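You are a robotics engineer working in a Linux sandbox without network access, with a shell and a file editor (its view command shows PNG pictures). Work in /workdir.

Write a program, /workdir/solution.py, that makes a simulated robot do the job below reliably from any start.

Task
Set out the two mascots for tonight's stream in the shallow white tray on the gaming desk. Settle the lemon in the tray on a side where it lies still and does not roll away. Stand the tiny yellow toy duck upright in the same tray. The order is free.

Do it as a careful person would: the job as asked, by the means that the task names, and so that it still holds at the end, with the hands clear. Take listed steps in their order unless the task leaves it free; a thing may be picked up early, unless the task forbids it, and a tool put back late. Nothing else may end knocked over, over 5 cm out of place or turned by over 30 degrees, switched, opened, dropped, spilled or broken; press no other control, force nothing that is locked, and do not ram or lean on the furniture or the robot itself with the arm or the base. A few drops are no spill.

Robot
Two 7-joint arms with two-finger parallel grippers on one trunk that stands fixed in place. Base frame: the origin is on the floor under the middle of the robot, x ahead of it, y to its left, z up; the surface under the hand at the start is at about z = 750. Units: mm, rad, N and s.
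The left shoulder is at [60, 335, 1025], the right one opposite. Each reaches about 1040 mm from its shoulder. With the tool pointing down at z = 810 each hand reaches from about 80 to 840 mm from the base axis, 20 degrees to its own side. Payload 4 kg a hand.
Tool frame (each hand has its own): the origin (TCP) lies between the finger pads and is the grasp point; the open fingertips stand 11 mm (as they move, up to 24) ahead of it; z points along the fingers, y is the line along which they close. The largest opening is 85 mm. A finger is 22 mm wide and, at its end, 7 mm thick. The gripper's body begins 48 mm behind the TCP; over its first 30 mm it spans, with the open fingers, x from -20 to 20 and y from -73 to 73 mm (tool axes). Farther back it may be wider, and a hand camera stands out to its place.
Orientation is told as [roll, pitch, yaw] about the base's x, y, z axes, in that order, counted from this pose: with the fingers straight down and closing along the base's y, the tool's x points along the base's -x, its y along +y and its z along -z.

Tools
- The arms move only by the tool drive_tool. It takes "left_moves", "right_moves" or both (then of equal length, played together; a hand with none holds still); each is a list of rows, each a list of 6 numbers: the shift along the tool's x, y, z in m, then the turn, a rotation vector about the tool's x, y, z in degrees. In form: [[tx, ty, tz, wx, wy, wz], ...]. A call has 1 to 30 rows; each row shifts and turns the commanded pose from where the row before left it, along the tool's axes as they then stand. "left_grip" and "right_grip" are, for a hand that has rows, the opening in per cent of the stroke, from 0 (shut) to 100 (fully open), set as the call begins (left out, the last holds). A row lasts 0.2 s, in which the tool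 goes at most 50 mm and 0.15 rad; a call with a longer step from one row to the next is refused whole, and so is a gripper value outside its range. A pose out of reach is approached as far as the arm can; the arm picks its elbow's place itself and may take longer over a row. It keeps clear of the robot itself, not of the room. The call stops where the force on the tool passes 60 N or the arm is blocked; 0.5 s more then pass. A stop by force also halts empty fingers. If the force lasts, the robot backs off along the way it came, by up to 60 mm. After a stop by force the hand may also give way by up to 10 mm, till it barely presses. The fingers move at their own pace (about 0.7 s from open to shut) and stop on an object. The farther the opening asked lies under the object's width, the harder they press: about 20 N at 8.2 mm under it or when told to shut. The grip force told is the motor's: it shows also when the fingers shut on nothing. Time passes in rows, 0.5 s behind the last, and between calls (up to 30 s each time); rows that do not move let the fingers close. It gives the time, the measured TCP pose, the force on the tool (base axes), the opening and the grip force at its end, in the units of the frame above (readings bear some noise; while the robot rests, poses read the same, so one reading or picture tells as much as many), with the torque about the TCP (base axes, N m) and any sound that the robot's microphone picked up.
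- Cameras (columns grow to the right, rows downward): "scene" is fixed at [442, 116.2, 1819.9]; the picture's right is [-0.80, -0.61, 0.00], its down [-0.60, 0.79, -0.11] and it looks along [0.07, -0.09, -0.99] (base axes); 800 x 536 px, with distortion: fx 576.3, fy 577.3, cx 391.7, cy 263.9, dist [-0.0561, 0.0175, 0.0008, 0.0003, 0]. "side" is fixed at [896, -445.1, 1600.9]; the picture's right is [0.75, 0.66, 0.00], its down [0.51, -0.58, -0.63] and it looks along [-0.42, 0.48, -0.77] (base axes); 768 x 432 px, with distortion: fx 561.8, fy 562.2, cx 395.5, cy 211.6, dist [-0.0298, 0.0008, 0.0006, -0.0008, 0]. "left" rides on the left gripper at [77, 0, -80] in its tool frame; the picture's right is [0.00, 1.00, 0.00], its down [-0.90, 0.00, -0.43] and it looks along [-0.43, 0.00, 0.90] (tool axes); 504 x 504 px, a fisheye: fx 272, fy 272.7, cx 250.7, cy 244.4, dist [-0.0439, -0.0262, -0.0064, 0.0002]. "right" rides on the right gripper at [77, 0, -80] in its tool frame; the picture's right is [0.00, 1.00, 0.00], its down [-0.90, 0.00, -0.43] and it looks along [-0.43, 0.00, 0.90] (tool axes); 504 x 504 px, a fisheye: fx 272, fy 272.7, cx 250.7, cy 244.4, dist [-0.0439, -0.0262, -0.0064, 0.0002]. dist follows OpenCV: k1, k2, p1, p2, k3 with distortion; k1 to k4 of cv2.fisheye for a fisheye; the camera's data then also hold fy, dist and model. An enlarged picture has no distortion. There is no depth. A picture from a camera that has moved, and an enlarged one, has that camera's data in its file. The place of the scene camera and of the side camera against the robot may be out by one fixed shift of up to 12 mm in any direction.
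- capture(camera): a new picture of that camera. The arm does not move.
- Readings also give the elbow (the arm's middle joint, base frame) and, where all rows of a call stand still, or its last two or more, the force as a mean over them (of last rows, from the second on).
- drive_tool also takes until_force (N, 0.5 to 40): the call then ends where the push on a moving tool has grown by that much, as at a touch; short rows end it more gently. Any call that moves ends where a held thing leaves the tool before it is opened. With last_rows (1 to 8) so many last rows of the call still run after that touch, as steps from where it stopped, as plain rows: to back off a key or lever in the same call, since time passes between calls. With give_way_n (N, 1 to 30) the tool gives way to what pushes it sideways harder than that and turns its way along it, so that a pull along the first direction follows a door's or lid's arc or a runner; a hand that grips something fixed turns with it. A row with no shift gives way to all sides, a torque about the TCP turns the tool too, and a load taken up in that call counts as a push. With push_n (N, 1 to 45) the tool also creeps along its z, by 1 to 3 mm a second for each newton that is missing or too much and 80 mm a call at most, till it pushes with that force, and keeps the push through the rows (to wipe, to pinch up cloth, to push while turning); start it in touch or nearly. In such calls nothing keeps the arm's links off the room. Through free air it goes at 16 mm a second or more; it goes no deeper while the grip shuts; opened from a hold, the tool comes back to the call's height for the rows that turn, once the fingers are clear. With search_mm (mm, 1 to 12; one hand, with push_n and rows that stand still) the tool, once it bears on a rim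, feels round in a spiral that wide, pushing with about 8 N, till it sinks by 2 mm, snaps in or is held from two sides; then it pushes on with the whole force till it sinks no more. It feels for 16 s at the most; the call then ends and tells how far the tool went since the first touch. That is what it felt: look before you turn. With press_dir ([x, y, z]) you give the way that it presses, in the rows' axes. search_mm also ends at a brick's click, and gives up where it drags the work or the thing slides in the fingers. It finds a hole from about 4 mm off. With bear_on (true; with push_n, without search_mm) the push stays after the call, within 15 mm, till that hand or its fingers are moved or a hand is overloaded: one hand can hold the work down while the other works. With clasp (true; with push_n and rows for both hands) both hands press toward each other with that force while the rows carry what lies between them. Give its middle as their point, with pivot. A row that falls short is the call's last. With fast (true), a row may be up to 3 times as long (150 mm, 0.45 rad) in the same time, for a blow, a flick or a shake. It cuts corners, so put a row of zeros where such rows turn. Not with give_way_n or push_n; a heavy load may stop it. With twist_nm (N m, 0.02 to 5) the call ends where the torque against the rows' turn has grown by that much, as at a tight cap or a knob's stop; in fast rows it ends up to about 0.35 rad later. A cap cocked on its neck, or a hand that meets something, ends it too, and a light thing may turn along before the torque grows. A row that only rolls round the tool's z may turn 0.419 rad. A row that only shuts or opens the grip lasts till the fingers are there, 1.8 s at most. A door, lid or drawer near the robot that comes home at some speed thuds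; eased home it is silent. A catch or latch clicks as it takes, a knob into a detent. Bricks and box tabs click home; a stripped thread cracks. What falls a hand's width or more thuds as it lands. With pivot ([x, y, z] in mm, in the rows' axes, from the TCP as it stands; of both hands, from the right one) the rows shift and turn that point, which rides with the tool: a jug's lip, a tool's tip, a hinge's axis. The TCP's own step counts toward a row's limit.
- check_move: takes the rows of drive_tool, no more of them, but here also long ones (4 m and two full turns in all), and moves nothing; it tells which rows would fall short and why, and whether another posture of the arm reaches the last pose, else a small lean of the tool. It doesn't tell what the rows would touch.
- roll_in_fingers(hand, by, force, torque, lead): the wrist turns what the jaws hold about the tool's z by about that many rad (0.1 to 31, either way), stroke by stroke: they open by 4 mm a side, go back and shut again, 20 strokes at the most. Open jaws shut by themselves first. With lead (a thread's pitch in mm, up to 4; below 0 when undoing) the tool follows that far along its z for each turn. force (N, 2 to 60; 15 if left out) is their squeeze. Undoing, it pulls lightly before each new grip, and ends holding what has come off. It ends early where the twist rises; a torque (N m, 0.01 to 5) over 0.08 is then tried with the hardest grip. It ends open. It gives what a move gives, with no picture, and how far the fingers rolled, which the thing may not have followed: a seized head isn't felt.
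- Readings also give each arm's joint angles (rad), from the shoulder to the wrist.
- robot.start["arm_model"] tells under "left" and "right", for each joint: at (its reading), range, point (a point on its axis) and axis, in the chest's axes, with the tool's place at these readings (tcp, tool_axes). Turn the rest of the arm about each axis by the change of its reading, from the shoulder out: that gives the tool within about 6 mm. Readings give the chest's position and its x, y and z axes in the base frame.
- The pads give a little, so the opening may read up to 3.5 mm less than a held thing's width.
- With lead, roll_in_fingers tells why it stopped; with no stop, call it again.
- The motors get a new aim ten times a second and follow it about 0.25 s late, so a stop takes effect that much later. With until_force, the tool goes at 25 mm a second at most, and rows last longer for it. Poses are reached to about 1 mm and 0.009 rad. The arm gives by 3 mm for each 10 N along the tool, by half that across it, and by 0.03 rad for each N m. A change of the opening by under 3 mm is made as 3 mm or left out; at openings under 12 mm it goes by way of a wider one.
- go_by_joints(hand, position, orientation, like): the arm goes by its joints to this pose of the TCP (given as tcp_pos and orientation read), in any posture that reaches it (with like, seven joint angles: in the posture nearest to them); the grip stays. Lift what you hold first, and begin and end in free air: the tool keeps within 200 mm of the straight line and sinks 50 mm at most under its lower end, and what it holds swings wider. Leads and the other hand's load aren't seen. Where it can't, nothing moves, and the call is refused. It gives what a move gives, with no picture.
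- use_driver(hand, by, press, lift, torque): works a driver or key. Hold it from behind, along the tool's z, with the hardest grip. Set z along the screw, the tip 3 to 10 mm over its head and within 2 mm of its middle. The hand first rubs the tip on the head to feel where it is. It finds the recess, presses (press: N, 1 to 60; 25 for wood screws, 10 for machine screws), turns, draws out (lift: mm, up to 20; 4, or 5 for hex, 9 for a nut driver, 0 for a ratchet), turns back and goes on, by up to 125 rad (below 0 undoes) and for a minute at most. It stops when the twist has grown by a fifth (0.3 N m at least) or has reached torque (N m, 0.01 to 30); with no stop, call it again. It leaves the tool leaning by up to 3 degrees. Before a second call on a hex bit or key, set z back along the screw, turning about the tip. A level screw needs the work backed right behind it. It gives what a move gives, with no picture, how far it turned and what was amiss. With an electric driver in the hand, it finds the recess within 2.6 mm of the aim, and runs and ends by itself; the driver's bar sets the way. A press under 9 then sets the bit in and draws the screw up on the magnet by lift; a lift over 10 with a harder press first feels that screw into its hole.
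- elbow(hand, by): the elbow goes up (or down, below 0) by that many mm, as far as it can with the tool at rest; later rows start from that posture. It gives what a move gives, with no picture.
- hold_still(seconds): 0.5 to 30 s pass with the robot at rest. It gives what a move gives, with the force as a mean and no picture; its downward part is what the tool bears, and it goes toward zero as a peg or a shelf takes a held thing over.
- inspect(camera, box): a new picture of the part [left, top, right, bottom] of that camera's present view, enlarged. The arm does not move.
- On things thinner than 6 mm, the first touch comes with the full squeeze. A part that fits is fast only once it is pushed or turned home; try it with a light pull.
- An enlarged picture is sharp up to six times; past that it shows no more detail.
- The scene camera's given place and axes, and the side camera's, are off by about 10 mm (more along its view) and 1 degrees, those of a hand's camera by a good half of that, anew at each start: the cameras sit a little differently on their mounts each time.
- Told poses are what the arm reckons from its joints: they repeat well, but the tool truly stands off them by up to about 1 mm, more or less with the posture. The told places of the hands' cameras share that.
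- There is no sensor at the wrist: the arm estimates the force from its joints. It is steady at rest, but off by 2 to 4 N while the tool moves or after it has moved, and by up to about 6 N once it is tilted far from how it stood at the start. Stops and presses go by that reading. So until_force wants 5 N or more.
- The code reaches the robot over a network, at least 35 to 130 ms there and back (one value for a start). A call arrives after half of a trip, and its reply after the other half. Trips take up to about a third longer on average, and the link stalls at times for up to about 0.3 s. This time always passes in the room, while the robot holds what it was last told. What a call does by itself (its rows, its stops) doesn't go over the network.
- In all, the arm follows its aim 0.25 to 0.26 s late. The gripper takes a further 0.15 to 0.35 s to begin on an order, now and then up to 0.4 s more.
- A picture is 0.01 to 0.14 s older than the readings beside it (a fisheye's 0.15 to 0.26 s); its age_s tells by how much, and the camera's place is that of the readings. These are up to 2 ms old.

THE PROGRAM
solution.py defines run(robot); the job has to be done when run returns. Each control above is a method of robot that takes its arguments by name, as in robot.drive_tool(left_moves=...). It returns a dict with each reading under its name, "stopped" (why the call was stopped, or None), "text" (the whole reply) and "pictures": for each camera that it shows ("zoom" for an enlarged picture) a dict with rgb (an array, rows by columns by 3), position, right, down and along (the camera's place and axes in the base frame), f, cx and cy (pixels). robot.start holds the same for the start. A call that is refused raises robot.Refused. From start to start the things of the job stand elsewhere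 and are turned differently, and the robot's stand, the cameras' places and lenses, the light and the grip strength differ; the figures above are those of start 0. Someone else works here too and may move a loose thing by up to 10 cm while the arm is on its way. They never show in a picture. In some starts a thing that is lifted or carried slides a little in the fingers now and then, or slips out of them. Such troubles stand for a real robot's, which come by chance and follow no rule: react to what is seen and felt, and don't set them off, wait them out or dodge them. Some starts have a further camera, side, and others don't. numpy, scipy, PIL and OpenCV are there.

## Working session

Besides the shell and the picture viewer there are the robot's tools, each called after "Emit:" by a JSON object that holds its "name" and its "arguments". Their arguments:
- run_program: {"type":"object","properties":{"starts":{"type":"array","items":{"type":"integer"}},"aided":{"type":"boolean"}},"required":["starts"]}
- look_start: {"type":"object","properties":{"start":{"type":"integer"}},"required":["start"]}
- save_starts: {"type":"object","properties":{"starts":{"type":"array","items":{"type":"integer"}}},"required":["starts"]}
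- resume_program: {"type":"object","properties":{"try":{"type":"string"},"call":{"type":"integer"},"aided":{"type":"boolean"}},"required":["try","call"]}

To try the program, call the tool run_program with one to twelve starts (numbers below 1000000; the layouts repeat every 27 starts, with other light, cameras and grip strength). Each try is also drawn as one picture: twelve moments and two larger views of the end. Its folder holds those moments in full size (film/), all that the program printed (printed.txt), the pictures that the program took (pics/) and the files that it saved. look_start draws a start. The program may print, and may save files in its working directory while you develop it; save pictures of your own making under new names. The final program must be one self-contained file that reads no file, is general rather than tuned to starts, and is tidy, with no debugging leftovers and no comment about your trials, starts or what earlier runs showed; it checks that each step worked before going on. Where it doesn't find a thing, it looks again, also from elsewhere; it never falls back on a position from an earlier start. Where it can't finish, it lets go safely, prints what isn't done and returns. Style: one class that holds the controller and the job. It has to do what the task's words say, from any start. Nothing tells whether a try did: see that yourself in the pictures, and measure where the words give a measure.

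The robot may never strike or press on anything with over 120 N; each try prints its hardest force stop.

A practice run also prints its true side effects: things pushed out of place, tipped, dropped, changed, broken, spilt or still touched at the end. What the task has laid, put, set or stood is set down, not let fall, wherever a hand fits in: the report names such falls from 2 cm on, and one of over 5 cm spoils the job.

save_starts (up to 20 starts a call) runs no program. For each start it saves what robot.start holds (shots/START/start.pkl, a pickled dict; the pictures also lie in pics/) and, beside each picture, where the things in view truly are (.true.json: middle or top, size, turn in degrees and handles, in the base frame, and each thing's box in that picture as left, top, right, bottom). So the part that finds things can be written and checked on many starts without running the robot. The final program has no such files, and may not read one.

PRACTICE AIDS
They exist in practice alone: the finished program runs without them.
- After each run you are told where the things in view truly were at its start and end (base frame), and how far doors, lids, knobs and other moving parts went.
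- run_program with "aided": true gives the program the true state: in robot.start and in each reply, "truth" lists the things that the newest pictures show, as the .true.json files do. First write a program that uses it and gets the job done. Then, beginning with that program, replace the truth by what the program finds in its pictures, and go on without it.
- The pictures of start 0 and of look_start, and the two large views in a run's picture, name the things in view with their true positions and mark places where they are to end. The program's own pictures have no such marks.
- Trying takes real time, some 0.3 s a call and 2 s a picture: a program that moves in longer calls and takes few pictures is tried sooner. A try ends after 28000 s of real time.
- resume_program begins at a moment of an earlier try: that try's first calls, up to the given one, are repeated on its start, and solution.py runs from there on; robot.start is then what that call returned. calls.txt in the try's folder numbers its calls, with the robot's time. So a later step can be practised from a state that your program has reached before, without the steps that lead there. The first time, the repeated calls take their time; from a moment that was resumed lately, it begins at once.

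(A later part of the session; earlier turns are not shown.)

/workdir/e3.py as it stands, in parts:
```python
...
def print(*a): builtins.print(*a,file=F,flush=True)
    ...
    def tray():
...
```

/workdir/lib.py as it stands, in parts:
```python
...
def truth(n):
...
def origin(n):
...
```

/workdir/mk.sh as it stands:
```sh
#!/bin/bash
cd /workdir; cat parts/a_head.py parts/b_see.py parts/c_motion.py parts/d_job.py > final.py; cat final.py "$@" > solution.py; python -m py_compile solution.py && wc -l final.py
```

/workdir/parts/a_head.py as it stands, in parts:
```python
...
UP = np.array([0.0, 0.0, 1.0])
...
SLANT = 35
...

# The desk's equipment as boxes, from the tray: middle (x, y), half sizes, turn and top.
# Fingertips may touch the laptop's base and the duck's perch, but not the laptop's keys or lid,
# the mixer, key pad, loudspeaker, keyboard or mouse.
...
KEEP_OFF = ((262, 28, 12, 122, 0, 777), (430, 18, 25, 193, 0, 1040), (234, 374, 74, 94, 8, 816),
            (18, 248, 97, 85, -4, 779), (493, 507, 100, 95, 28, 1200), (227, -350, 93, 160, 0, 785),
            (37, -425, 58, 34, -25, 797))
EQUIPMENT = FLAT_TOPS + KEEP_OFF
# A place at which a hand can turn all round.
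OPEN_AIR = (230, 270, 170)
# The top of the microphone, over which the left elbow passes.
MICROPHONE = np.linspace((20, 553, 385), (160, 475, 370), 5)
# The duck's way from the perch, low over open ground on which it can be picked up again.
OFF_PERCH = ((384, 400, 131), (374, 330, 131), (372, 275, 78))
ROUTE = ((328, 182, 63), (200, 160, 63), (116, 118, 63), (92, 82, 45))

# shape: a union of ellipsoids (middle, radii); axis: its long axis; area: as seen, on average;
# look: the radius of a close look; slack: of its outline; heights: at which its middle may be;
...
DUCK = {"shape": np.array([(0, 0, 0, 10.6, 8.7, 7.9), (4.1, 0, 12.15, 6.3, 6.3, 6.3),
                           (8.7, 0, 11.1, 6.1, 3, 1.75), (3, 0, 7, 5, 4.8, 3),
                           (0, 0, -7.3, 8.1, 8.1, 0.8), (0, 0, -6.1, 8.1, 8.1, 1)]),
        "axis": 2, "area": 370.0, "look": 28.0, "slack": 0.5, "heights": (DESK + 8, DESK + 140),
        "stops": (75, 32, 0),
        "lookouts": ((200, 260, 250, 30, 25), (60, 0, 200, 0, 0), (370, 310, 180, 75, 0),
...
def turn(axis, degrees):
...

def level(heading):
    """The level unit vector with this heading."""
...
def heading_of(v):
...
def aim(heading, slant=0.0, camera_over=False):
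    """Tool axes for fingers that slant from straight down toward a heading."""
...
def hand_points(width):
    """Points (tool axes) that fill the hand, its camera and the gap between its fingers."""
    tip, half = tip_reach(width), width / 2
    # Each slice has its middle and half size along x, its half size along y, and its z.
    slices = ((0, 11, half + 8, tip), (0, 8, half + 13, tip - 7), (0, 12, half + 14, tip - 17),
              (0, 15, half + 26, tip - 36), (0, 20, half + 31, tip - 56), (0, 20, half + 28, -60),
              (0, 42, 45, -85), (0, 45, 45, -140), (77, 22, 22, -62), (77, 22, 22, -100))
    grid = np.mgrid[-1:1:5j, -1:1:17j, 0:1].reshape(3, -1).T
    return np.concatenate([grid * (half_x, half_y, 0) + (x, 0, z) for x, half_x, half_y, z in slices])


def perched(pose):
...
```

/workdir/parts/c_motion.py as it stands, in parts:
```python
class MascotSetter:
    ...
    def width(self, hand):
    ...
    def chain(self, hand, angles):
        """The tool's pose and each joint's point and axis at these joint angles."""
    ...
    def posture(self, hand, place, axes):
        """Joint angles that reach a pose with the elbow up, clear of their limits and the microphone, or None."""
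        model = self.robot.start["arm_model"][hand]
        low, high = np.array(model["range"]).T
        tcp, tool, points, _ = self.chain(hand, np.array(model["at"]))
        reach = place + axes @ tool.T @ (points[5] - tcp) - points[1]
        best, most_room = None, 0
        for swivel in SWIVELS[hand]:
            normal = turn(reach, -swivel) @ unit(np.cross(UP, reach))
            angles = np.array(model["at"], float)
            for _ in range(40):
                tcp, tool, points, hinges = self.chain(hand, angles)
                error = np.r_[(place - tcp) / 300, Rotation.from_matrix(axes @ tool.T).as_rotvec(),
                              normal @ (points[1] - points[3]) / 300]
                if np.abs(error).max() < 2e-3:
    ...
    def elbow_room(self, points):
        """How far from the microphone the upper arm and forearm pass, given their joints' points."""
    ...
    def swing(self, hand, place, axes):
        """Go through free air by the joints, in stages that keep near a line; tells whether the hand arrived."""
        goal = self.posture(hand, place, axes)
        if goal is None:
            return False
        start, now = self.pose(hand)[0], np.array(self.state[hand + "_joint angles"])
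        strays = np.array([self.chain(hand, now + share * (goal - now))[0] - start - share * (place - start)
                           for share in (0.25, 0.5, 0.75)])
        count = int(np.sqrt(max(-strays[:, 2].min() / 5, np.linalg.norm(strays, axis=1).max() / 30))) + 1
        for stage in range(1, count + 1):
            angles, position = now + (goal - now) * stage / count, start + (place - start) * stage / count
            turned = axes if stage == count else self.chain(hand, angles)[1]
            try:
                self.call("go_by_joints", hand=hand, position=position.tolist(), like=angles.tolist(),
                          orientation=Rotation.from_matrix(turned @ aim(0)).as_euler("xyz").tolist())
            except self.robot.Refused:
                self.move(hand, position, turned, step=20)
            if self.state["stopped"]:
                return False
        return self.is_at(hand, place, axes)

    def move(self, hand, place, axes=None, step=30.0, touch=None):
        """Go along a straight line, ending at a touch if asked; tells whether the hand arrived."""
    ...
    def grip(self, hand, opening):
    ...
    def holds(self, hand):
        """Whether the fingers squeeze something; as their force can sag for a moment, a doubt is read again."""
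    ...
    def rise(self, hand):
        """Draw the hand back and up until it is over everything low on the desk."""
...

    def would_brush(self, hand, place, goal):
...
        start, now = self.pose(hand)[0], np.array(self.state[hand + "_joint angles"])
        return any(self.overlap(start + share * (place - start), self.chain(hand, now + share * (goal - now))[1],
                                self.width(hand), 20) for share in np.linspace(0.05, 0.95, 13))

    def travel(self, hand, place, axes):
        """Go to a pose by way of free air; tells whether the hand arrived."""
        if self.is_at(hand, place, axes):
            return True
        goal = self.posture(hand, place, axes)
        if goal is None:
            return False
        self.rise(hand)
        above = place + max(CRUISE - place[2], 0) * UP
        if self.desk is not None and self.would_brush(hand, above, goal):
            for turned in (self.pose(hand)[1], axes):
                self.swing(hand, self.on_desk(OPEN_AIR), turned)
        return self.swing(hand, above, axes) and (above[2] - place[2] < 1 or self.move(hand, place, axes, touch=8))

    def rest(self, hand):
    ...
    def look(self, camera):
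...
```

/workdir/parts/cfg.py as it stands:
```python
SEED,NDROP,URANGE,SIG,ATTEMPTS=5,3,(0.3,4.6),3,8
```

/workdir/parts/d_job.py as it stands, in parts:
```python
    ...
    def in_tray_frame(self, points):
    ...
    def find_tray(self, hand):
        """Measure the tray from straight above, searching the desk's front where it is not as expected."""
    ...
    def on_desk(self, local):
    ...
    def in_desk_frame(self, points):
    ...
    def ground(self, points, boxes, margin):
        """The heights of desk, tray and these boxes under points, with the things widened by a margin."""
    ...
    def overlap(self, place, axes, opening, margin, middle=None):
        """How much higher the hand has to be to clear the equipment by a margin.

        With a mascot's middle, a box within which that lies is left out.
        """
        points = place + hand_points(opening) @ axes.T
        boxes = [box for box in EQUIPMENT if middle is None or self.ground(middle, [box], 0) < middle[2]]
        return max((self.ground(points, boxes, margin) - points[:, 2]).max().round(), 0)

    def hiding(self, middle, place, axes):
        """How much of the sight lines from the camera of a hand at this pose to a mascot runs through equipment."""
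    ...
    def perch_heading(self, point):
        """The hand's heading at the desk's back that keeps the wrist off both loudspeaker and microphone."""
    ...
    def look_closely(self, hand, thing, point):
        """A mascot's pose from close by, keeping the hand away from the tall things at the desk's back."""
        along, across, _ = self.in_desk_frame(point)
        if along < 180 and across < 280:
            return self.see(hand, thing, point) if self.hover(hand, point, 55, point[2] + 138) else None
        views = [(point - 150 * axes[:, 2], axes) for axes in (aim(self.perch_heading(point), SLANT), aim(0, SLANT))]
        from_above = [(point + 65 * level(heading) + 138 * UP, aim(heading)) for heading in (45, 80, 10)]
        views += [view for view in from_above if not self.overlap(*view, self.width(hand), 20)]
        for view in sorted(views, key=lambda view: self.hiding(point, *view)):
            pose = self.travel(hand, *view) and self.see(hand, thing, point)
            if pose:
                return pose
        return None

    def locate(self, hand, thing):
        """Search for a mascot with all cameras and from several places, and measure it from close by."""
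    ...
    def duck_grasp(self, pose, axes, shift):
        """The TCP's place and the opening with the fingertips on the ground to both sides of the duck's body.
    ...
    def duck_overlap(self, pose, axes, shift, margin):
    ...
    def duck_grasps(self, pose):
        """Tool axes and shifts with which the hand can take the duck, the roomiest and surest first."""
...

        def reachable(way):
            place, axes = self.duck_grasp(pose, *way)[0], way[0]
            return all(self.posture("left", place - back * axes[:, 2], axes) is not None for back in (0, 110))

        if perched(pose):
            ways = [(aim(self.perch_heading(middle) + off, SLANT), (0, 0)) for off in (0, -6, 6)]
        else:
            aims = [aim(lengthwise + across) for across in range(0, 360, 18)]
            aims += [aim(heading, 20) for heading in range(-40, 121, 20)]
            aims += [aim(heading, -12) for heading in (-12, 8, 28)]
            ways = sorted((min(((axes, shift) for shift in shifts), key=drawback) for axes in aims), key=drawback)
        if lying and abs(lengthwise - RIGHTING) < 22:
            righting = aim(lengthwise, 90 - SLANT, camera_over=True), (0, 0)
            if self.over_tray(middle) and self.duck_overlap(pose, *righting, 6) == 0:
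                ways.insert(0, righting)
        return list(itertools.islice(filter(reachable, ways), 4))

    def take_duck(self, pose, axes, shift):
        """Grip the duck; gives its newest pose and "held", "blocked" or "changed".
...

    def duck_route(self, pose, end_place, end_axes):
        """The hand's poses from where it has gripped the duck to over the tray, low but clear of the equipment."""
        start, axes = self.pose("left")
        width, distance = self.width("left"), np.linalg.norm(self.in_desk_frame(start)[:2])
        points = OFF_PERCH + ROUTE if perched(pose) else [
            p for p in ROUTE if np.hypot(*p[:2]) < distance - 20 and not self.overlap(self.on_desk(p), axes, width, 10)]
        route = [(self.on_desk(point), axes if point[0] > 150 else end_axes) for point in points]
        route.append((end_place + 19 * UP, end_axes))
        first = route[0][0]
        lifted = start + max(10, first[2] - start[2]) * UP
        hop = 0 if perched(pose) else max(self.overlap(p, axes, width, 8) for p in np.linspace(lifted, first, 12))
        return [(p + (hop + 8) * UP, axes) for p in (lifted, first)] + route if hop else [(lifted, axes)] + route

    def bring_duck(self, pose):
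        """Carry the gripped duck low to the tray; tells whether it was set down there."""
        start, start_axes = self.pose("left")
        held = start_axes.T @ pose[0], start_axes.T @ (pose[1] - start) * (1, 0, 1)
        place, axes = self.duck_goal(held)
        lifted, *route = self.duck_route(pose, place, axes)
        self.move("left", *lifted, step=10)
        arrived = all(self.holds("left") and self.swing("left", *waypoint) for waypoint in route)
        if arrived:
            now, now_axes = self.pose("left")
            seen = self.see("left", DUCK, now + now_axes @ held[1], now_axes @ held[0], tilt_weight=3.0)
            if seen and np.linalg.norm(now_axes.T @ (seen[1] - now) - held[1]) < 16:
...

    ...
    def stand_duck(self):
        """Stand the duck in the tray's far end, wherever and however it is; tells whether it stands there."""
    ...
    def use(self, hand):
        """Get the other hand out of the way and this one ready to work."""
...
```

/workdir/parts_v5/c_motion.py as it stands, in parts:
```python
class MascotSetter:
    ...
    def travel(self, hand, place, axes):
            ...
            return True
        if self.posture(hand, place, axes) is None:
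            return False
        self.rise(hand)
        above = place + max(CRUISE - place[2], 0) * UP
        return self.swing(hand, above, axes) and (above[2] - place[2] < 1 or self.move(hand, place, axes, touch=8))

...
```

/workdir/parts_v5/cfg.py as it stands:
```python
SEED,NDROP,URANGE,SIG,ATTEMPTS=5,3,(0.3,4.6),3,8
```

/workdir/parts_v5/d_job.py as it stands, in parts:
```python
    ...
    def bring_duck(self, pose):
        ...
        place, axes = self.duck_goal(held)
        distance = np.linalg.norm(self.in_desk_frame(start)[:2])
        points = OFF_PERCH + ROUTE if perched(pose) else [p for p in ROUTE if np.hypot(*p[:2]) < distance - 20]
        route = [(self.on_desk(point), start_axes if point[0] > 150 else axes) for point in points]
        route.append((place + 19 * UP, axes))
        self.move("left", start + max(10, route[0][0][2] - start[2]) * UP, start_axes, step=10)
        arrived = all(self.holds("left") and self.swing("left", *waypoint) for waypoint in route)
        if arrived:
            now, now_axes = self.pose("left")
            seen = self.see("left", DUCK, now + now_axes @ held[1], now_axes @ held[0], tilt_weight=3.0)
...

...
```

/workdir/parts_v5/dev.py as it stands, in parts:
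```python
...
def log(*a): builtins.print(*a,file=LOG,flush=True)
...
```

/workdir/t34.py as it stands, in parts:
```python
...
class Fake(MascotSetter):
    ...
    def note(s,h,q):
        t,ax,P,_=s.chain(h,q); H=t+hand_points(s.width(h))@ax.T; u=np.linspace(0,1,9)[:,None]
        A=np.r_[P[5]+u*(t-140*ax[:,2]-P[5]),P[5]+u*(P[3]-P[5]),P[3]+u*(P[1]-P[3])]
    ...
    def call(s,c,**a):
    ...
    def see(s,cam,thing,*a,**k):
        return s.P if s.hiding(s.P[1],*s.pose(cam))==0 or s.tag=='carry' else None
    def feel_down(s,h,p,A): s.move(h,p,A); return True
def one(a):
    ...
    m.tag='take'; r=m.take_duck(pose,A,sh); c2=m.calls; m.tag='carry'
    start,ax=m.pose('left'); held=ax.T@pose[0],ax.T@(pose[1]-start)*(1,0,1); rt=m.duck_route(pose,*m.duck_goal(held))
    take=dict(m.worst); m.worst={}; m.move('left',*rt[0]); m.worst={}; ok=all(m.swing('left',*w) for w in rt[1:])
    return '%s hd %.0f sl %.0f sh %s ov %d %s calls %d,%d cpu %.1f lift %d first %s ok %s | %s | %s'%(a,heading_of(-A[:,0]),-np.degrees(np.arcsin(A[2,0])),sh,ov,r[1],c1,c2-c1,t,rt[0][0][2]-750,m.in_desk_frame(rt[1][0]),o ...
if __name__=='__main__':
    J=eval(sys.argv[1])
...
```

```bash
cd /workdir && cat > t35.py <<'E'
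from t34 import *
def room(m,p,A):
    q=m.posture('left',p,A)
    return None if q is None else round(m.elbow_room(m.chain('left',q)[2]))
for n,x,y in((1,325,350),(2,345,330),(2,332,294),(0,330,320)):
    m=Fake(n); P=m.o+(x,y,758.3); print(n,m.o,x,y)
    for h in (10,45,80,100):
      for a in (65,45):
        v=(P+a*level(h)+138*UP,aim(h)); print('   view',h,a,'ov',m.overlap(*v,0,20),m.overlap(*v,0,10),'room',room(m,*v),'hide %.3f'%m.hiding(P,*v))
    pose=(turn(UP,98)@turn((0,1,0),92)@turn(UP,90),P)
    for sl in(0,-6,-12):
        A=aim(8,sl)
        for sh in (3,8):
            p,w=m.duck_grasp(pose,A,(sh,0)); print('   grasp',sl,sh,[m.duck_overlap(pose,A,(sh,0),g) for g in(4,1.5,-1)],room(m,p,A),room(m,p-110*A[:,2],A),m.in_desk_frame(p))
from lib import truth
R=[]
for n in range(27):
    m=Fake(n); P=np.array(truth(n)['toy duck']['centre']); A=aim(m.perch_heading(P),SLANT)
    R.append([room(m,P-d*A[:,2],A) for d in(150,20)])
print(R)
E
python t35.py
```

```text
1 [ 390. -110.    0.] 325 350
   view 10 65 ov 219.0 219.0 room None hide 0.000
   view 10 45 ov 0 0 room 124 hide 0.006
   view 45 65 ov 219.0 219.0 room 106 hide 0.000
   view 45 45 ov 0 0 room 129 hide 0.000
   view 80 65 ov 164.0 0 room 129 hide 0.000
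   view 80 45 ov 0 0 room 127 hide 0.000
   view 100 65 ov 0 0 room 128 hide 0.000
   view 100 45 ov 0 0 room 126 hide 0.000
   grasp 0 3 [np.float64(49.0), np.float64(30.0), np.float64(10.0)] 101 130 [327. 356.  19.]
   grasp 0 8 [np.float64(63.0), np.float64(43.0), np.float64(43.0)] 99 128 [332. 356.  19.]
   grasp -6 3 [np.float64(64.0), np.float64(44.0), np.float64(18.0)] 92 114 [328. 356.  20.]
   grasp -6 8 [np.float64(64.0), np.float64(44.0), np.float64(44.0)] 89 111 [333. 356.  20.]
   grasp -12 3 [np.float64(61.0), np.float64(61.0), np.float64(46.0)] 94 None [328. 356.  21.]
   grasp -12 8 [np.float64(65.0), np.float64(65.0), np.float64(46.0)] 101 None [333. 356.  21.]
2 [ 340. -160.    0.] 345 330
   view 10 65 ov 219.0 219.0 room 110 hide 0.000
   view 10 45 ov 219.0 0 room 134 hide 0.000
   view 45 65 ov 219.0 219.0 room 130 hide 0.000
   view 45 45 ov 219.0 0 room 126 hide 0.000
   view 80 65 ov 219.0 0 room 130 hide 0.000
   view 80 45 ov 0 0 room 136 hide 0.000
   view 100 65 ov 0 0 room 127 hide 0.000
   view 100 45 ov 0 0 room 128 hide 0.000
   grasp 0 3 [np.float64(99.0), np.float64(99.0), np.float64(92.0)] 126 128 [347. 336.  19.]
   grasp 0 8 [np.float64(99.0), np.float64(99.0), np.float64(92.0)] 124 125 [352. 336.  19.]
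   grasp -6 3 [np.float64(99.0), np.float64(99.0), np.float64(82.0)] 111 128 [348. 336.  20.]
   grasp -6 8 [np.float64(99.0), np.float64(99.0), np.float64(92.0)] 109 132 [353. 336.  20.]
   grasp -12 3 [np.float64(99.0), np.float64(92.0), np.float64(83.0)] 107 None [348. 336.  21.]
   grasp -12 8 [np.float64(99.0), np.float64(99.0), np.float64(92.0)] 103 None [353. 336.  21.]
2 [ 340. -160.    0.] 332 294
   view 10 65 ov 0 0 room 129 hide 0.000
   view 10 45 ov 0 0 room 126 hide 0.012
   view 45 65 ov 0 0 room 130 hide 0.000
   view 45 45 ov 0 0 room 125 hide 0.000
   view 80 65 ov 0 0 room 127 hide 0.000
   view 80 45 ov 0 0 room 133 hide 0.000
   view 100 65 ov 0 0 room 139 hide 0.000
   view 100 45 ov 0 0 room 140 hide 0.000
   grasp 0 3 [np.float64(66.0), np.float64(30.0), np.float64(10.0)] 131 141 [334. 300.  19.]
   grasp 0 8 [np.float64(10.0), np.float64(10.0), np.float64(0.0)] 129 139 [339. 300.  19.]
   grasp -6 3 [np.float64(64.0), np.float64(7.0), np.float64(7.0)] 136 136 [335. 300.  20.]
   grasp -6 8 [np.float64(7.0), np.float64(0.0), np.float64(0.0)] 133 134 [340. 300.  20.]
   grasp -12 3 [np.float64(61.0), np.float64(61.0), np.float64(0.0)] 133 None [335. 300.  21.]
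   grasp -12 8 [np.float64(0.0), np.float64(0.0), np.float64(0.0)] 129 None [340. 300.  21.]
0 [ 390. -110.    0.] 330 320
   view 10 65 ov 219.0 0 room None hide 0.000
   view 10 45 ov 0 0 room None hide 0.000
   view 45 65 ov 219.0 0 room 105 hide 0.000
   view 45 45 ov 0 0 room 131 hide 0.000
   view 80 65 ov 0 0 room 127 hide 0.000
   view 80 45 ov 0 0 room 128 hide 0.000
   view 100 65 ov 0 0 room 128 hide 0.000
   view 100 45 ov 0 0 room 135 hide 0.000
   grasp 0 3 [np.float64(43.0), np.float64(10.0), np.float64(10.0)] 137 140 [332. 326.  19.]
   grasp 0 8 [np.float64(63.0), np.float64(43.0), np.float64(43.0)] 135 137 [337. 326.  19.]
   grasp -6 3 [np.float64(64.0), np.float64(44.0), np.float64(44.0)] 124 120 [333. 326.  20.]
   grasp -6 8 [np.float64(64.0), np.float64(64.0), np.float64(44.0)] 121 None [338. 326.  20.]
   grasp -12 3 [np.float64(65.0), np.float64(46.0), np.float64(46.0)] None None [333. 326.  21.]
   grasp -12 8 [np.float64(65.0), np.float64(65.0), np.float64(46.0)] None None [338. 326.  21.]
[[246, 161], [213, 133], [208, 139], [228, 141], [208, 130], [216, 128], [209, 126], [233, 151], [186, 141], [188, 141], [210, 129], [219, 134], [221, 132], [220, 151], [215, 132], [226, 137], [199, 134], [247, 165], [197, 129], [214, 132], [212, 165], [220, 157], [213, 164], [210, 127], [220, 148], [238, 166], [214, 145]]
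```

```bash
cd /workdir && python - <<'E'
def sub(f,a,b,n=1):
    s=open(f).read(); assert s.count(a)==n,(f,a,s.count(a)); open(f,'w').write(s.replace(a,b))
A,C,D='parts/a_head.py','parts/c_motion.py','parts/d_job.py'
s=open(A).read()
i=s.index("# The desk's equipment as boxes"); j=s.index("# shape: a union")
s=s[:i]+'''# The desk's equipment as boxes, from the tray: middle (x, y), half sizes, turn and top.
# Fingertips may touch the laptop's base and the duck's perch, but not the laptop's keys, the mixer,
# key pad, keyboard or mouse, nor the tall things: the laptop's lid and the loudspeaker.
FLAT_TOPS = ((275, 18, 138, 193, 0, 774), (387, 436, 44, 66, 5, 849))
KEEP_OFF = ((262, 28, 12, 122, 0, 777), (234, 374, 74, 94, 8, 816), (18, 248, 97, 85, -4, 779),
            (227, -350, 93, 160, 0, 785), (37, -425, 58, 34, -25, 797))
TALL = ((430, 18, 25, 203, 0, 1040), (493, 507, 100, 95, 28, 1200))
EQUIPMENT = FLAT_TOPS + KEEP_OFF + TALL
# The top of the microphone, over which the left elbow passes.
MICROPHONE = np.linspace((20, 553, 385), (160, 475, 370), 5)
# A place at which a hand can turn all round.
OPEN_AIR = (230, 270, 170)
# The duck's way from the perch, low over open ground on which it can be picked up again.
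OFF_PERCH = ((384, 400, 131), (376, 330, 131))
ROUTE = ((364, 272, 75), (320, 182, 63), (200, 160, 63), (116, 118, 63), (92, 82, 45))

'''+s[j:]
i=s.index("    slices = ((0, 11"); j=s.index("    grid = np.mgrid")
s=s[:i]+'''    slices = [(0, 11, half + 8, tip), (0, 8, half + 13, tip - 7), (0, 12, half + 14, tip - 17),
              (0, 14, half + 26, tip - 36), (0, 20, half + 14, tip - 42), (0, 13, half + 31, tip - 50),
              (0, 12, 55 + 0.4 * half, -58), (0, 12, 68, -72), (77, 22, 22, -62), (77, 22, 22, -100)]
    slices += [(0, *sizes, z) for sizes in ((45, 28), (28, 45)) for z in (-85, -140, -230)]
'''+s[j:]
open(A,'w').write(s)
sub(C,"best, most_room = None, 0","best, most_room = None, 110")
sub(D,'''        With a mascot's middle, a box within which that lies is left out.
''','''        Given a mascot's middle, a low box within which that lies is left out.
''')
sub(D,'''        boxes = [box for box in EQUIPMENT if middle is None or self.ground(middle, [box], 0) < middle[2]]
''','''        boxes = [box for box in EQUIPMENT if middle is None or box in TALL or self.ground(middle, [box], 0) < middle[2]]
''')
sub(D,'''[(point + 65 * level(heading) + 138 * UP, aim(heading)) for heading in (45, 80, 10)]''','''[(point + 45 * level(heading) + 138 * UP, aim(heading)) for heading in (45, 80, 10)]''')
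sub(D,"self.overlap(*view, self.width(hand), 20)","self.overlap(*view, self.width(hand), 15)")
sub(D,"[aim(heading, -12) for heading in (-12, 8, 28)]","[aim(heading, -7) for heading in (-10, 8, 26)]")
sub(D,'''        def reachable(way):
            place, axes = self.duck_grasp(pose, *way)[0], way[0]
            return all(self.posture("left", place - back * axes[:, 2], axes) is not None for back in (0, 110))
''','''        def possible(way):
            place, axes = self.duck_grasp(pose, *way)[0], way[0]
            return self.duck_overlap(pose, *way, -3) < 14 and all(
                self.posture("left", place - back * axes[:, 2], axes) is not None for back in (0, 90))
''')
sub(D,"filter(reachable, ways)","filter(possible, ways)")
E
./mk.sh parts/dev.py; awk 'length>120{print FILENAME": "FNR": "length}' parts/[a-d]_*.py
time python t34.py "[(2,332,294,750,98)]+[(n,x,y,750,c) for n,(x,y) in enumerate([(330,320),(325,350),(345,330),(380,355),(420,355),(380,300),(425,290),(380,225),(425,230),(320,275),(280,272),(240,245),(330,390),(365,335),(350,310),(400,260),(345,225)]) for c in (None,98,0)]"
```

```text
1030 final.py
(2, 332, 294, 750, 98) hd 8 sl -7 sh (8, 5) ov 5 held calls 2,11 cpu 2.5 lift 100 first [200. 160.  97.] ok True | {'perch': (2, 'take')} | {}
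(0, 330, 320, 750, None) hd 6 sl -0 sh (6, 5) ov 24 held calls 2,10 cpu 2.6 lift 98 first [320. 182.  95.] ok True | {'mixer': (-1, 'take')} | {'mixer': 11}
(0, 330, 320, 750, 98) hd 8 sl -0 sh (6, 5) ov 24 held calls 2,10 cpu 2.5 lift 98 first [320. 182.  95.] ok True | {'mixer': (0, 'take')} | {'mixer': 11}
(0, 330, 320, 750, 0) NO GRASP
(1, 325, 350, 750, None) NO GRASP
(1, 325, 350, 750, 98) NO GRASP
(1, 325, 350, 750, 0) NO GRASP
(2, 345, 330, 750, None) hd 26 sl -7 sh (-3, 5) ov 0 held calls 2,12 cpu 2.6 lift 100 first [200. 160.  97.] ok True | {'speaker': (20, 'take'), 'perch': (2, 'take')} | {'mixer': 8}
(2, 345, 330, 750, 98) hd 26 sl -7 sh (-3, 5) ov 58 held calls 2,12 cpu 2.5 lift 100 first [200. 160.  97.] ok True | {'speaker': (20, 'take'), 'mixer': (1, 'take'), 'perch': (-1, 'take')} | {'mixer': 8}
(2, 345, 330, 750, 0) hd 18 sl -0 sh (-6, 5) ov 24 held calls 2,10 cpu 2.5 lift 98 first [320. 182.  95.] ok True | {'mic': (24, 'take'), 'speaker': (20, 'take'), 'mixer': (0, 'take')} | {}
(3, 380, 355, 750, None) hd 86 sl -0 sh (-8, 0) ov 57 held calls 2,13 cpu 2.5 lift 114 first [364. 272. 111.] ok True | {'mic': (20, 'take'), 'speaker': (22, 'take'), 'perch': (-1, 'take')} | {'lid': -2}
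(3, 380, 355, 750, 98) hd 98 sl -0 sh (-8, 0) ov 57 held calls 2,13 cpu 2.6 lift 386 first [320. 182. 383.] ok False | {'mic': (20, 'take'), 'speaker': (9, 'take'), 'perch': (1, 'take')} | {}
(3, 380, 355, 750, 0) hd 90 sl -0 sh (-8, 0) ov 57 held calls 2,13 cpu 2.5 lift 236 first [364. 272. 233.] ok True | {'speaker': (17, 'take'), 'perch': (1, 'take')} | {'lid': 1}
(4, 420, 355, 750, None) NO GRASP
(4, 420, 355, 750, 98) NO GRASP
(4, 420, 355, 750, 0) NO GRASP
(5, 380, 300, 750, None) hd -40 sl -0 sh (-3, 0) ov 0 held calls 2,13 cpu 2.5 lift 78 first [364. 272.  75.] ok True | {} | {'laptop': 11}
(5, 380, 300, 750, 98) hd -46 sl -0 sh (3, 0) ov 0 held calls 2,13 cpu 2.5 lift 78 first [364. 272.  75.] ok True | {} | {}
(5, 380, 300, 750, 0) hd 36 sl -0 sh (-3, 0) ov 0 held calls 2,13 cpu 2.5 lift 240 first [320. 182. 237.] ok True | {} | {'lid': 9}
(6, 425, 290, 750, None) hd -20 sl 20 sh (8, -5) ov 16 held calls 2,14 cpu 3.4 lift 78 first [364. 272.  75.] ok True | {'mixer': (1, 'take')} | {'lid': -8, 'speaker': 5, 'perch': 7}
(6, 425, 290, 750, 98) hd 20 sl 20 sh (8, -5) ov 0 held calls 2,12 cpu 3.4 lift 248 first [364. 272. 245.] ok True | {'lid': (10, 'take')} | {'laptop': 8}
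(6, 425, 290, 750, 0) hd -20 sl 20 sh (8, -5) ov 11 held calls 2,14 cpu 3.6 lift 78 first [364. 272.  75.] ok True | {'mixer': (2, 'take'), 'perch': (2, 'take')} | {'lid': -7, 'speaker': 4, 'laptop': 9, 'perch': 7}
(7, 380, 225, 750, None) NO GRASP
(7, 380, 225, 750, 98) NO GRASP
(7, 380, 225, 750, 0) NO GRASP
(8, 425, 230, 750, None) NO GRASP
(8, 425, 230, 750, 98) NO GRASP
(8, 425, 230, 750, 0) NO GRASP
(9, 320, 275, 750, None) hd 98 sl -0 sh (-8, 0) ov 0 held calls 2,11 cpu 2.6 lift 66 first [320. 182.  63.] ok True | {} | {}
(9, 320, 275, 750, 98) hd 98 sl -0 sh (-8, 0) ov 0 held calls 2,11 cpu 2.5 lift 66 first [320. 182.  63.] ok True | {} | {}
(9, 320, 275, 750, 0) hd 108 sl -0 sh (-8, 0) ov 0 held calls 2,11 cpu 2.6 lift 66 first [320. 182.  63.] ok True | {} | {}
(10, 280, 272, 750, None) hd 100 sl 20 sh (-6, 0) ov 0 held calls 2,10 cpu 2.5 lift 95 first [200. 160.  92.] ok True | {'mixer': (2, 'take')} | {}
(10, 280, 272, 750, 98) hd 98 sl -0 sh (-6, 0) ov 24 held calls 2,11 cpu 2.5 lift 81 first [200. 160.  78.] ok True | {'mixer': (0, 'take')} | {}
(10, 280, 272, 750, 0) hd 100 sl 20 sh (-8, 0) ov 0 held calls 2,10 cpu 2.5 lift 93 first [320. 182.  90.] ok True | {} | {'laptop': 9}
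(11, 240, 245, 750, None) hd 78 sl -0 sh (-3, 0) ov 0 held calls 2,11 cpu 2.5 lift 66 first [200. 160.  63.] ok True | {} | {}
(11, 240, 245, 750, 98) hd 98 sl -0 sh (-3, 0) ov 0 held calls 2,11 cpu 2.5 lift 66 first [200. 160.  63.] ok True | {} | {}
(11, 240, 245, 750, 0) hd 90 sl -0 sh (0, 0) ov 0 held calls 2,11 cpu 2.5 lift 66 first [200. 160.  63.] ok True | {} | {}
(12, 330, 390, 750, None) NOT SEEN {'mic': (-1, 'look')}
(12, 330, 390, 750, 98) NOT SEEN {'mic': (-1, 'look')}
(12, 330, 390, 750, 0) NOT SEEN {'mic': (-1, 'look')}
(13, 365, 335, 750, None) NOT SEEN {}
(13, 365, 335, 750, 98) NOT SEEN {}
(13, 365, 335, 750, 0) NOT SEEN {}
(14, 350, 310, 750, None) hd 20 sl -0 sh (0, 0) ov 0 held calls 2,10 cpu 2.5 lift 98 first [320. 182.  95.] ok True | {'mic': (23, 'take')} | {}
(14, 350, 310, 750, 98) hd 26 sl -0 sh (6, 0) ov 0 held calls 2,10 cpu 2.5 lift 98 first [320. 182.  95.] ok True | {'mic': (20, 'take')} | {}
(14, 350, 310, 750, 0) hd 18 sl -0 sh (-3, 5) ov 0 held calls 2,10 cpu 2.5 lift 98 first [320. 182.  95.] ok True | {} | {}
(15, 400, 260, 750, None) hd -0 sl 20 sh (-8, -5) ov 17 held calls 2,11 cpu 2.9 lift 282 first [320. 182. 279.] ok True | {'lid': (10, 'take'), 'mixer': (1, 'take')} | {}
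(15, 400, 260, 750, 98) hd -0 sl 20 sh (-8, 0) ov 17 held calls 2,11 cpu 3.0 lift 66 first [320. 182.  63.] ok True | {'lid': (10, 'take'), 'mixer': (-1, 'take')} | {'laptop': 10}
(15, 400, 260, 750, 0) hd -0 sl 20 sh (-8, 0) ov 17 held calls 2,11 cpu 2.8 lift 282 first [320. 182. 279.] ok True | {'lid': (9, 'take'), 'mixer': (2, 'take')} | {'laptop': 9}
(16, 345, 225, 750, None) NO GRASP
(16, 345, 225, 750, 98) NO GRASP
(16, 345, 225, 750, 0) NO GRASP
real	1m7.530s
user	2m11.525s
sys	0m0.197s
```

```bash
cd /workdir && python - <<'E'
def sub(f,a,b,n=1):
    s=open(f).read(); assert s.count(a)==n,(f,a,s.count(a)); open(f,'w').write(s.replace(a,b))
A,C,D='parts/a_head.py','parts/c_motion.py','parts/d_job.py'
sub(A,"""OFF_PERCH = ((384, 400, 131), (376, 330, 131))
ROUTE = ((364, 272, 75), (320, 182, 63), (200, 160, 63), (116, 118, 63), (92, 82, 45))""",
"""OFF_PERCH = ((384, 400, 131), (376, 330, 131), (366, 272, 75), (320, 182, 63))
ROUTE = ((200, 160, 63), (116, 118, 63), (92, 82, 45))""")
s=open(D).read()
i=s.index("    def duck_route("); j=s.index("    def bring_duck(")
open(D,'w').write(s[:i]+s[j:])
sub(D,'''        lifted, *route = self.duck_route(pose, place, axes)
        self.move("left", *lifted, step=10)
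''','''        distance = np.linalg.norm(self.in_desk_frame(start)[:2])
        points = OFF_PERCH + ROUTE if perched(pose) else [p for p in ROUTE if np.hypot(*p[:2]) < distance - 20]
        route = [(self.on_desk(point), start_axes if point[0] > 150 else axes) for point in points]
        route.append((place + 19 * UP, axes))
        self.move("left", start + max(10, route[0][0][2] - start[2]) * UP, start_axes, step=10)
        if distance > 300 and not perched(pose) and self.holds("left") and self.would_brush("left", *route[0]):
            self.travel("left", *route[0])
''')
sub(C,'''    def would_brush(self, hand, place, goal):
        """Whether the hand would come near the equipment as it swings to a place and these joint angles."""
        start, now = self.pose(hand)[0], np.array(self.state[hand + "_joint angles"])
        return any(self.overlap(start + share * (place - start), self.chain(hand, now + share * (goal - now))[1],
                                self.width(hand), 20) for share in np.linspace(0.05, 0.95, 13))
''','''    def would_brush(self, hand, place, axes):
        """Whether the hand would come near the desk's equipment as it swings to a pose."""
        goal = self.posture(hand, place, axes)
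        if goal is None or self.desk is None:
            return False
        start, now = self.pose(hand)[0], np.array(self.state[hand + "_joint angles"])
        return any(self.overlap(start + share * (place - start), self.chain(hand, now + share * (goal - now))[1],
                                self.width(hand), 15) for share in np.linspace(0.1, 0.9, 12))
''')
sub(C,'''        goal = self.posture(hand, place, axes)
        if goal is None:
            return False
        self.rise(hand)
''','''        if self.posture(hand, place, axes) is None:
            return False
        self.rise(hand)
''')
sub(C,"if self.desk is not None and self.would_brush(hand, above, goal):","if self.would_brush(hand, above, axes):")
sub(D,'''        from_above = [(point + 45 * level(heading) + 138 * UP, aim(heading)) for heading in (45, 80, 10)]
        views += [view for view in from_above if not self.overlap(*view, self.width(hand), 15)]
        for view in sorted(views, key=lambda view: self.hiding(point, *view)):
''','''        from_above = [(point + ahead * level(heading) + 138 * UP, aim(heading))
                      for ahead in (45, 10) for heading in (45, 80, 10)]
        views += [view for view in from_above if not self.overlap(*view, self.width(hand), 15)]
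        for view in sorted(views, key=lambda view: self.hiding(point, *view))[:3]:
''')
sub(C,"best, most_room = None, 110","best, most_room = None, 116")
s=open('t34.py').read()
i=s.index("    start,ax=m.pose('left'); held"); j=s.index("if __name__")
s=s[:i]+'''    take=dict(m.worst); m.lifted=False; m.top=0; m.worst={}; c3=m.calls; ok=m.bring_duck(pose)
    return '%s hd %.0f sl %.0f sh %s ov %d %s calls %d,%d,%d top %d %s | %s | %s'%(a,heading_of(-A[:,0]),-np.degrees(np.arcsin(A[2,0])),sh,ov,r[1][0],c1,c2-c1,m.calls-c3,m.top-750,ok,{k:v for k,v in take.items() if v[0]<(20 if k in('lid','speaker','mic','cable') else 0)},{k:v[0] for k,v in m.worst.items() if v[0]<(15 if k in('lid','speaker','mic','cable') else 0)})
'''+s[j:]
s=s.replace("        t,ax,P,_=s.chain(h,q); H=","        t,ax,P,_=s.chain(h,q); s.top=max(getattr(s,'top',0),t[2]); H=").replace("or s.tag=='carry' else None","and s.tag!='carry' else None")
open('t34.py','w').write(s)
E
./mk.sh parts/dev.py; awk 'length>120{print FILENAME": "FNR": "length}' parts/[a-d]_*.py
cat > t35.py <<'E'
from t34 import *
from lib import origin
def room(m,p,A):
    q=m.posture('left',p,A)
    return None if q is None else round(m.elbow_room(m.chain('left',q)[2]))
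O={tuple(origin(n)):n for n in range(27)}; print(O.keys())
for o,n in O.items():
    m=Fake(n); R=[]
    for x in(350,385,420):
        for y in(375,430,490):
            P=m.o+(x,y,857); A=aim(m.perch_heading(P),SLANT); R.append(room(m,P-20*A[:,2],A))
    print(n,o,R,[room(m,m.on_desk(p),aim(h,SLANT)) for p in OFF_PERCH for h in(34,44)])
m=Fake(16); P=m.o+(345,225,758.3); pose=(turn(UP,0)@turn((0,1,0),92)@turn(UP,90),P)
for h in(72,90,108,126):
    for sh in((-8,0),(-8,5),(-8,-5)):
        A=aim(h); p,w=m.duck_grasp(pose,A,sh); print(h,sh,m.in_desk_frame(p),[int(m.duck_overlap(pose,A,sh,g)) for g in(4,1.5,-1,-3)],room(m,p,A),room(m,p-90*A[:,2],A))
E
python t35.py | sed 's/np.float64//g'
```

```text
1025 final.py
dict_keys([((390.0), (-110.0), (0.0)), ((340.0), (-160.0), (0.0)), ((340.0), (-110.0), (0.0)), ((390.0), (-210.0), (0.0)), ((290.0), (-160.0), (0.0)), ((340.0), (-210.0), (0.0)), ((390.0), (-160.0), (0.0))])
17 ((390.0), (-110.0), (0.0)) [182, 137, 127, 174, 135, 126, 167, 130, 129] [154, 167, 204, 213, 228, 233, 267, 272]
22 ((340.0), (-160.0), (0.0)) [174, 133, 126, 168, 130, 125, 159, 127, 129] [149, 161, 178, 178, 187, 191, 223, 227]
25 ((340.0), (-110.0), (0.0)) [182, 138, 128, 176, 136, 131, 171, 135, 125] [157, 172, 203, 204, 213, 217, 247, 251]
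26 ((390.0), (-210.0), (0.0)) [165, 126, 120, 154, 130, 121, 143, 135, 119] [137, 144, 167, 167, 180, 187, 224, 235]
8 ((290.0), (-160.0), (0.0)) [160, 134, 127, 153, 133, 130, 145, 133, 126] [149, 147, 160, 160, 168, 172, 198, 202]
18 ((340.0), (-210.0), (0.0)) [158, 127, 122, 147, 135, 127, 135, 130, 130] [140, 139, 154, 153, 162, 166, 198, 205]
15 ((390.0), (-160.0), (0.0)) [174, 132, 124, 165, 127, 129, 156, 133, 130] [145, 156, 191, 191, 203, 209, 244, 250]
72 (-8, 0) [346. 216.  19.] [210, 210, 210, 210] None None
72 (-8, 5) [351. 215.  19.] [240, 240, 210, 210] None None
72 (-8, -5) [341. 218.  19.] [210, 210, 196, 196] None None
90 (-8, 0) [350. 217.  19.] [240, 210, 210, 210] None None
90 (-8, 5) [355. 217.  19.] [254, 240, 240, 210] None None
90 (-8, -5) [345. 217.  19.] [210, 210, 210, 210] None None
108 (-8, 0) [352. 219.  19.] [254, 206, 24, 24] None None
108 (-8, 5) [357. 220.  19.] [254, 254, 206, 206] None None
108 (-8, -5) [347. 217.  19.] [240, 24, 24, 24] None None
126 (-8, 0) [353. 221.  19.] [206, 206, 206, 206] None None
126 (-8, 5) [357. 224.  19.] [206, 206, 206, 206] None None
126 (-8, -5) [349. 218.  19.] [206, 206, 206, 206] None None
```

```bash
cd /workdir && sed -i 's/best, most_room = None, 116/best, most_room = None, 110/' parts/c_motion.py && ./mk.sh parts/dev.py && cat > t35.py <<'E'
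from t34 import *
def room(m,p,A):
    q=m.posture('left',p,A)
    return None if q is None else round(q[6],1)
m=Fake(16); P=m.o+(345,225,758.3); pose=(turn(UP,0)@turn((0,1,0),92)@turn(UP,90),P); print(m.o,m.robot.start['arm_model']['left']['range'])
for h in range(-180,180,18):
    A=aim(h); sh=(8*np.sign(h),0); p,w=m.duck_grasp(pose,A,sh); print(h,m.in_desk_frame(p),[int(m.duck_overlap(pose,A,sh,g)) for g in(4,1.5,-1,-3)],room(m,p,A),room(m,p-90*A[:,2],A))
E
python t35.py | sed 's/np.float64//g'
python t34.py "[(2,332,294,750,98)]+[(n,x,y,750,c) for n,(x,y) in enumerate([(330,320),(345,330),(380,355),(380,300),(425,290),(320,275),(280,272),(240,245),(330,390),(365,335),(350,310),(400,260),(345,225),(370,250),(300,222)]) for c in (None,98,0)]"
```

```text
1025 final.py
[ 390. -210.    0.] [[-3.05433, 3.05433], [-2.19911, 2.19911], [-3.05433, 3.05433], [0.03491, 2.53073], [-3.05433, 3.05433], [-2.04204, 2.04204], [-3.05433, 3.05433]]
-180 [353. 227.  20.] [205, 205, 205, 205] None None
-162 [353. 228.  20.] [205, 182, 24, 24] None None
-144 [351. 230.  20.] [24, 24, 24, 24] None None
-126 [351. 231.  20.] [209, 209, 209, 209] None None
-108 [351. 232.  19.] [240, 210, 210, 210] None None
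-90 [350. 233.  19.] [240, 210, 0, 0] None None
-72 [347. 234.  19.] [24, 7, 0, 0] None None
-54 [343. 234.  19.] [24, 24, 24, 24] None None
-36 [341. 233.  19.] [24, 24, 24, 24] None None
-18 [338. 231.  19.] [24, 24, 24, 24] None None
0 [345. 227.  20.] [24, 24, 24, 24] None None
18 [353. 228.  20.] [182, 182, 24, 24] None None
36 [351. 230.  20.] [24, 24, 24, 24] None None
54 [351. 231.  20.] [209, 209, 209, 209] None None
72 [351. 232.  19.] [240, 210, 210, 210] None None
90 [350. 233.  19.] [240, 210, 0, 0] None None
108 [347. 234.  19.] [24, 7, 0, 0] None None
126 [343. 234.  19.] [206, 206, 206, 206] None None
144 [341. 233.  19.] [206, 206, 206, 206] None None
162 [338. 231.  19.] [206, 206, 206, 206] None None
(2, 332, 294, 750, 98) hd 8 sl -7 sh (8, 5) ov 5 h calls 2,9,13 top 120 True | {} | {}
(0, 330, 320, 750, None) hd 6 sl -0 sh (6, 5) ov 24 h calls 2,10,13 top 120 True | {'mixer': (-1, 'take')} | {'mixer': -1}
(0, 330, 320, 750, 98) hd 8 sl -0 sh (6, 5) ov 24 h calls 2,10,13 top 120 True | {} | {}
(0, 330, 320, 750, 0) NO GRASP
(1, 345, 330, 750, None) hd 21 sl -0 sh (-3, 5) ov 24 h calls 2,10,13 top 120 True | {} | {}
(1, 345, 330, 750, 98) hd 8 sl -0 sh (-8, 5) ov 57 h calls 2,10,13 top 120 True | {} | {}
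(1, 345, 330, 750, 0) hd 18 sl -0 sh (-6, 5) ov 24 h calls 2,10,13 top 120 True | {} | {}
(2, 380, 355, 750, None) hd 86 sl -0 sh (-8, 0) ov 57 h calls 2,11,13 top 120 True | {'perch': (-1, 'take')} | {'perch': -1}
(2, 380, 355, 750, 98) hd 98 sl -0 sh (-8, 0) ov 57 h calls 2,13,15 top 173 True | {'speaker': (9, 'take')} | {'speaker': 9}
(2, 380, 355, 750, 0) hd 90 sl -0 sh (-8, 0) ov 57 h calls 2,11,15 top 173 True | {'speaker': (17, 'take')} | {}
(3, 380, 300, 750, None) hd -40 sl -0 sh (-3, 0) ov 0 h calls 2,13,16 top 173 True | {} | {}
(3, 380, 300, 750, 98) hd -46 sl -0 sh (3, 0) ov 0 h calls 2,13,14 top 121 True | {} | {}
(3, 380, 300, 750, 0) hd 36 sl -0 sh (-3, 0) ov 0 h calls 2,13,15 top 173 True | {} | {}
(4, 425, 290, 750, None) hd -20 sl 20 sh (8, -5) ov 16 h calls 2,14,16 top 173 True | {} | {}
(4, 425, 290, 750, 98) hd 20 sl 20 sh (8, -5) ov 0 h calls 2,12,15 top 172 True | {'mic': (15, 'take'), 'lid': (10, 'take')} | {'lid': 8}
(4, 425, 290, 750, 0) hd -20 sl 20 sh (8, -5) ov 11 h calls 2,14,16 top 173 True | {} | {'speaker': 14}
(5, 320, 275, 750, None) hd 98 sl -0 sh (-8, 0) ov 0 h calls 2,11,10 top 73 True | {} | {}
(5, 320, 275, 750, 98) hd 98 sl -0 sh (-8, 0) ov 0 h calls 2,11,10 top 73 True | {} | {}
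(5, 320, 275, 750, 0) hd 100 sl 20 sh (-6, 0) ov 0 h calls 2,12,13 top 120 True | {'lid': (10, 'take')} | {}
(6, 280, 272, 750, None) hd 100 sl 20 sh (-6, 0) ov 0 h calls 2,10,14 top 120 True | {} | {}
(6, 280, 272, 750, 98) hd 98 sl -0 sh (-6, 0) ov 24 h calls 2,11,10 top 73 True | {} | {}
(6, 280, 272, 750, 0) hd 100 sl 20 sh (-8, 0) ov 0 h calls 2,10,13 top 120 True | {} | {}
(7, 240, 245, 750, None) hd 78 sl -0 sh (-3, 0) ov 0 h calls 2,11,10 top 73 True | {} | {}
(7, 240, 245, 750, 98) hd 98 sl -0 sh (-3, 0) ov 0 h calls 2,11,10 top 73 True | {} | {}
(7, 240, 245, 750, 0) hd 90 sl -0 sh (0, 0) ov 0 h calls 2,11,10 top 73 True | {} | {}
(8, 330, 390, 750, None) NO GRASP
(8, 330, 390, 750, 98) NO GRASP
(8, 330, 390, 750, 0) NO GRASP
(9, 365, 335, 750, None) hd 89 sl -0 sh (3, 5) ov 0 h calls 2,10,14 top 119 True | {} | {}
(9, 365, 335, 750, 98) hd 116 sl -0 sh (-8, 5) ov 0 h calls 2,14,16 top 172 True | {} | {}
(9, 365, 335, 750, 0) hd 90 sl -0 sh (0, 5) ov 0 h calls 2,10,14 top 119 True | {} | {}
(10, 350, 310, 750, None) hd 20 sl -0 sh (0, 0) ov 0 h calls 2,10,13 top 120 True | {} | {}
(10, 350, 310, 750, 98) hd 26 sl -0 sh (6, 0) ov 0 h calls 2,10,13 top 120 True | {} | {}
(10, 350, 310, 750, 0) hd 18 sl -0 sh (-3, 5) ov 0 h calls 2,10,13 top 120 True | {} | {}
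(11, 400, 260, 750, None) hd -0 sl 20 sh (-8, -5) ov 17 h calls 2,11,13 top 120 True | {'lid': (10, 'take')} | {}
(11, 400, 260, 750, 98) hd -0 sl 20 sh (-8, 0) ov 17 h calls 2,11,11 top 77 True | {'lid': (10, 'take'), 'mixer': (-1, 'take')} | {'mixer': -1}
(11, 400, 260, 750, 0) hd -0 sl 20 sh (-8, 0) ov 17 h calls 2,11,13 top 120 True | {'lid': (9, 'take')} | {}
(12, 345, 225, 750, None) hd 60 sl 20 sh (8, -5) ov 8 h calls 2,10,10 top 74 True | {'lid': (11, 'take'), 'laptop': (-2, 'take')} | {'lid': 11}
(12, 345, 225, 750, 98) hd -82 sl -0 sh (-8, 0) ov 0 b calls 2,1,1 top 186 False | {} | {}
(12, 345, 225, 750, 0) hd 60 sl 20 sh (8, -5) ov 8 h calls 2,10,10 top 73 True | {'lid': (9, 'take'), 'laptop': (-5, 'take')} | {'lid': 9}
(13, 370, 250, 750, None) hd 88 sl -0 sh (6, 0) ov 0 h calls 2,13,15 top 172 True | {'lid': (10, 'take')} | {'lid': 10}
(13, 370, 250, 750, 98) hd 98 sl -0 sh (0, -5) ov 0 h calls 2,13,15 top 172 True | {'lid': (8, 'take')} | {'lid': 8}
(13, 370, 250, 750, 0) hd -0 sl -0 sh (-3, -5) ov 0 h calls 2,13,15 top 173 True | {'lid': (12, 'take')} | {'lid': 12}
(14, 300, 222, 750, None) hd 84 sl -0 sh (8, -5) ov 0 h calls 2,11,10 top 73 True | {} | {}
(14, 300, 222, 750, 98) hd 98 sl -0 sh (8, 5) ov 0 h calls 2,11,10 top 73 True | {} | {}
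(14, 300, 222, 750, 0) hd 90 sl -0 sh (6, 0) ov 0 h calls 2,11,10 top 73 True | {} | {}
```

```bash
cd /workdir && sed -i 's/for back in (0, 90))/for back in (0, 104))/' parts/d_job.py && cat > parts/hook3.py <<'E'

class HOOK(Dev):
    def set_out(s):
        rng=np.random.default_rng(int(abs(s.state['left_tcp_pos'][0]*100))+SEED)
        s.use('left')
        R=np.array(list(OFF_PERCH+ROUTE),float)
        for k in range(NDROP):
            for _ in range(4):
                pose=s.locate('left',DUCK)
                if not pose: break
                pose,out=s.take_duck(pose,*s.duck_grasps(pose)[0])
                if out=='held': break
            else: break
            if not pose: break
            p,a=s.pose('left'); s.move('left',np.r_[p[:2],895],a)
            u=rng.uniform(*URANGE); i=int(u); P=R[i]+(u-i)*(R[i+1]-R[i])+np.r_[rng.normal(0,SIG,2),0]
            axes=aim(34,35); W=s.on_desk(P)
            if k: s.swing('left',s.on_desk((250,220,150)),axes)
            s.swing('left',np.r_[W[:2],895],axes); s.move('left',W,axes)
            s.grip('left',45); s.grip('left',0); s.call('hold_still',seconds=1.5); s.find_tray('left'); s.look('scene')
            t=s.T['toy duck']; t0=s.state['time_s']; n0=s.n
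            log('RESULT drop',k,'at',P,'-> last seen',s.in_desk_frame(np.array(t['centre'])),'tilt',t['tilt'])
            ok=s.stand_duck(); t=s.T['toy duck']
            log('RESULT     ',ok,'calls',n0,s.n,'secs %.0f'%(s.state['time_s']-t0),s.in_tray_frame(np.array(t['centre'])),'tilt',t['tilt'])
            if not ok or np.linalg.norm(s.tray[1]-s.desk[1])>25: break
        s.rest('left')
E
echo "SEED,NDROP,URANGE,SIG,ATTEMPTS=1,2,(0.7,3.2),6,8" > parts/cfg.py; ./mk.sh parts/dev.py parts/cfg.py parts/hook3.py
```

```text
1025 final.py
```

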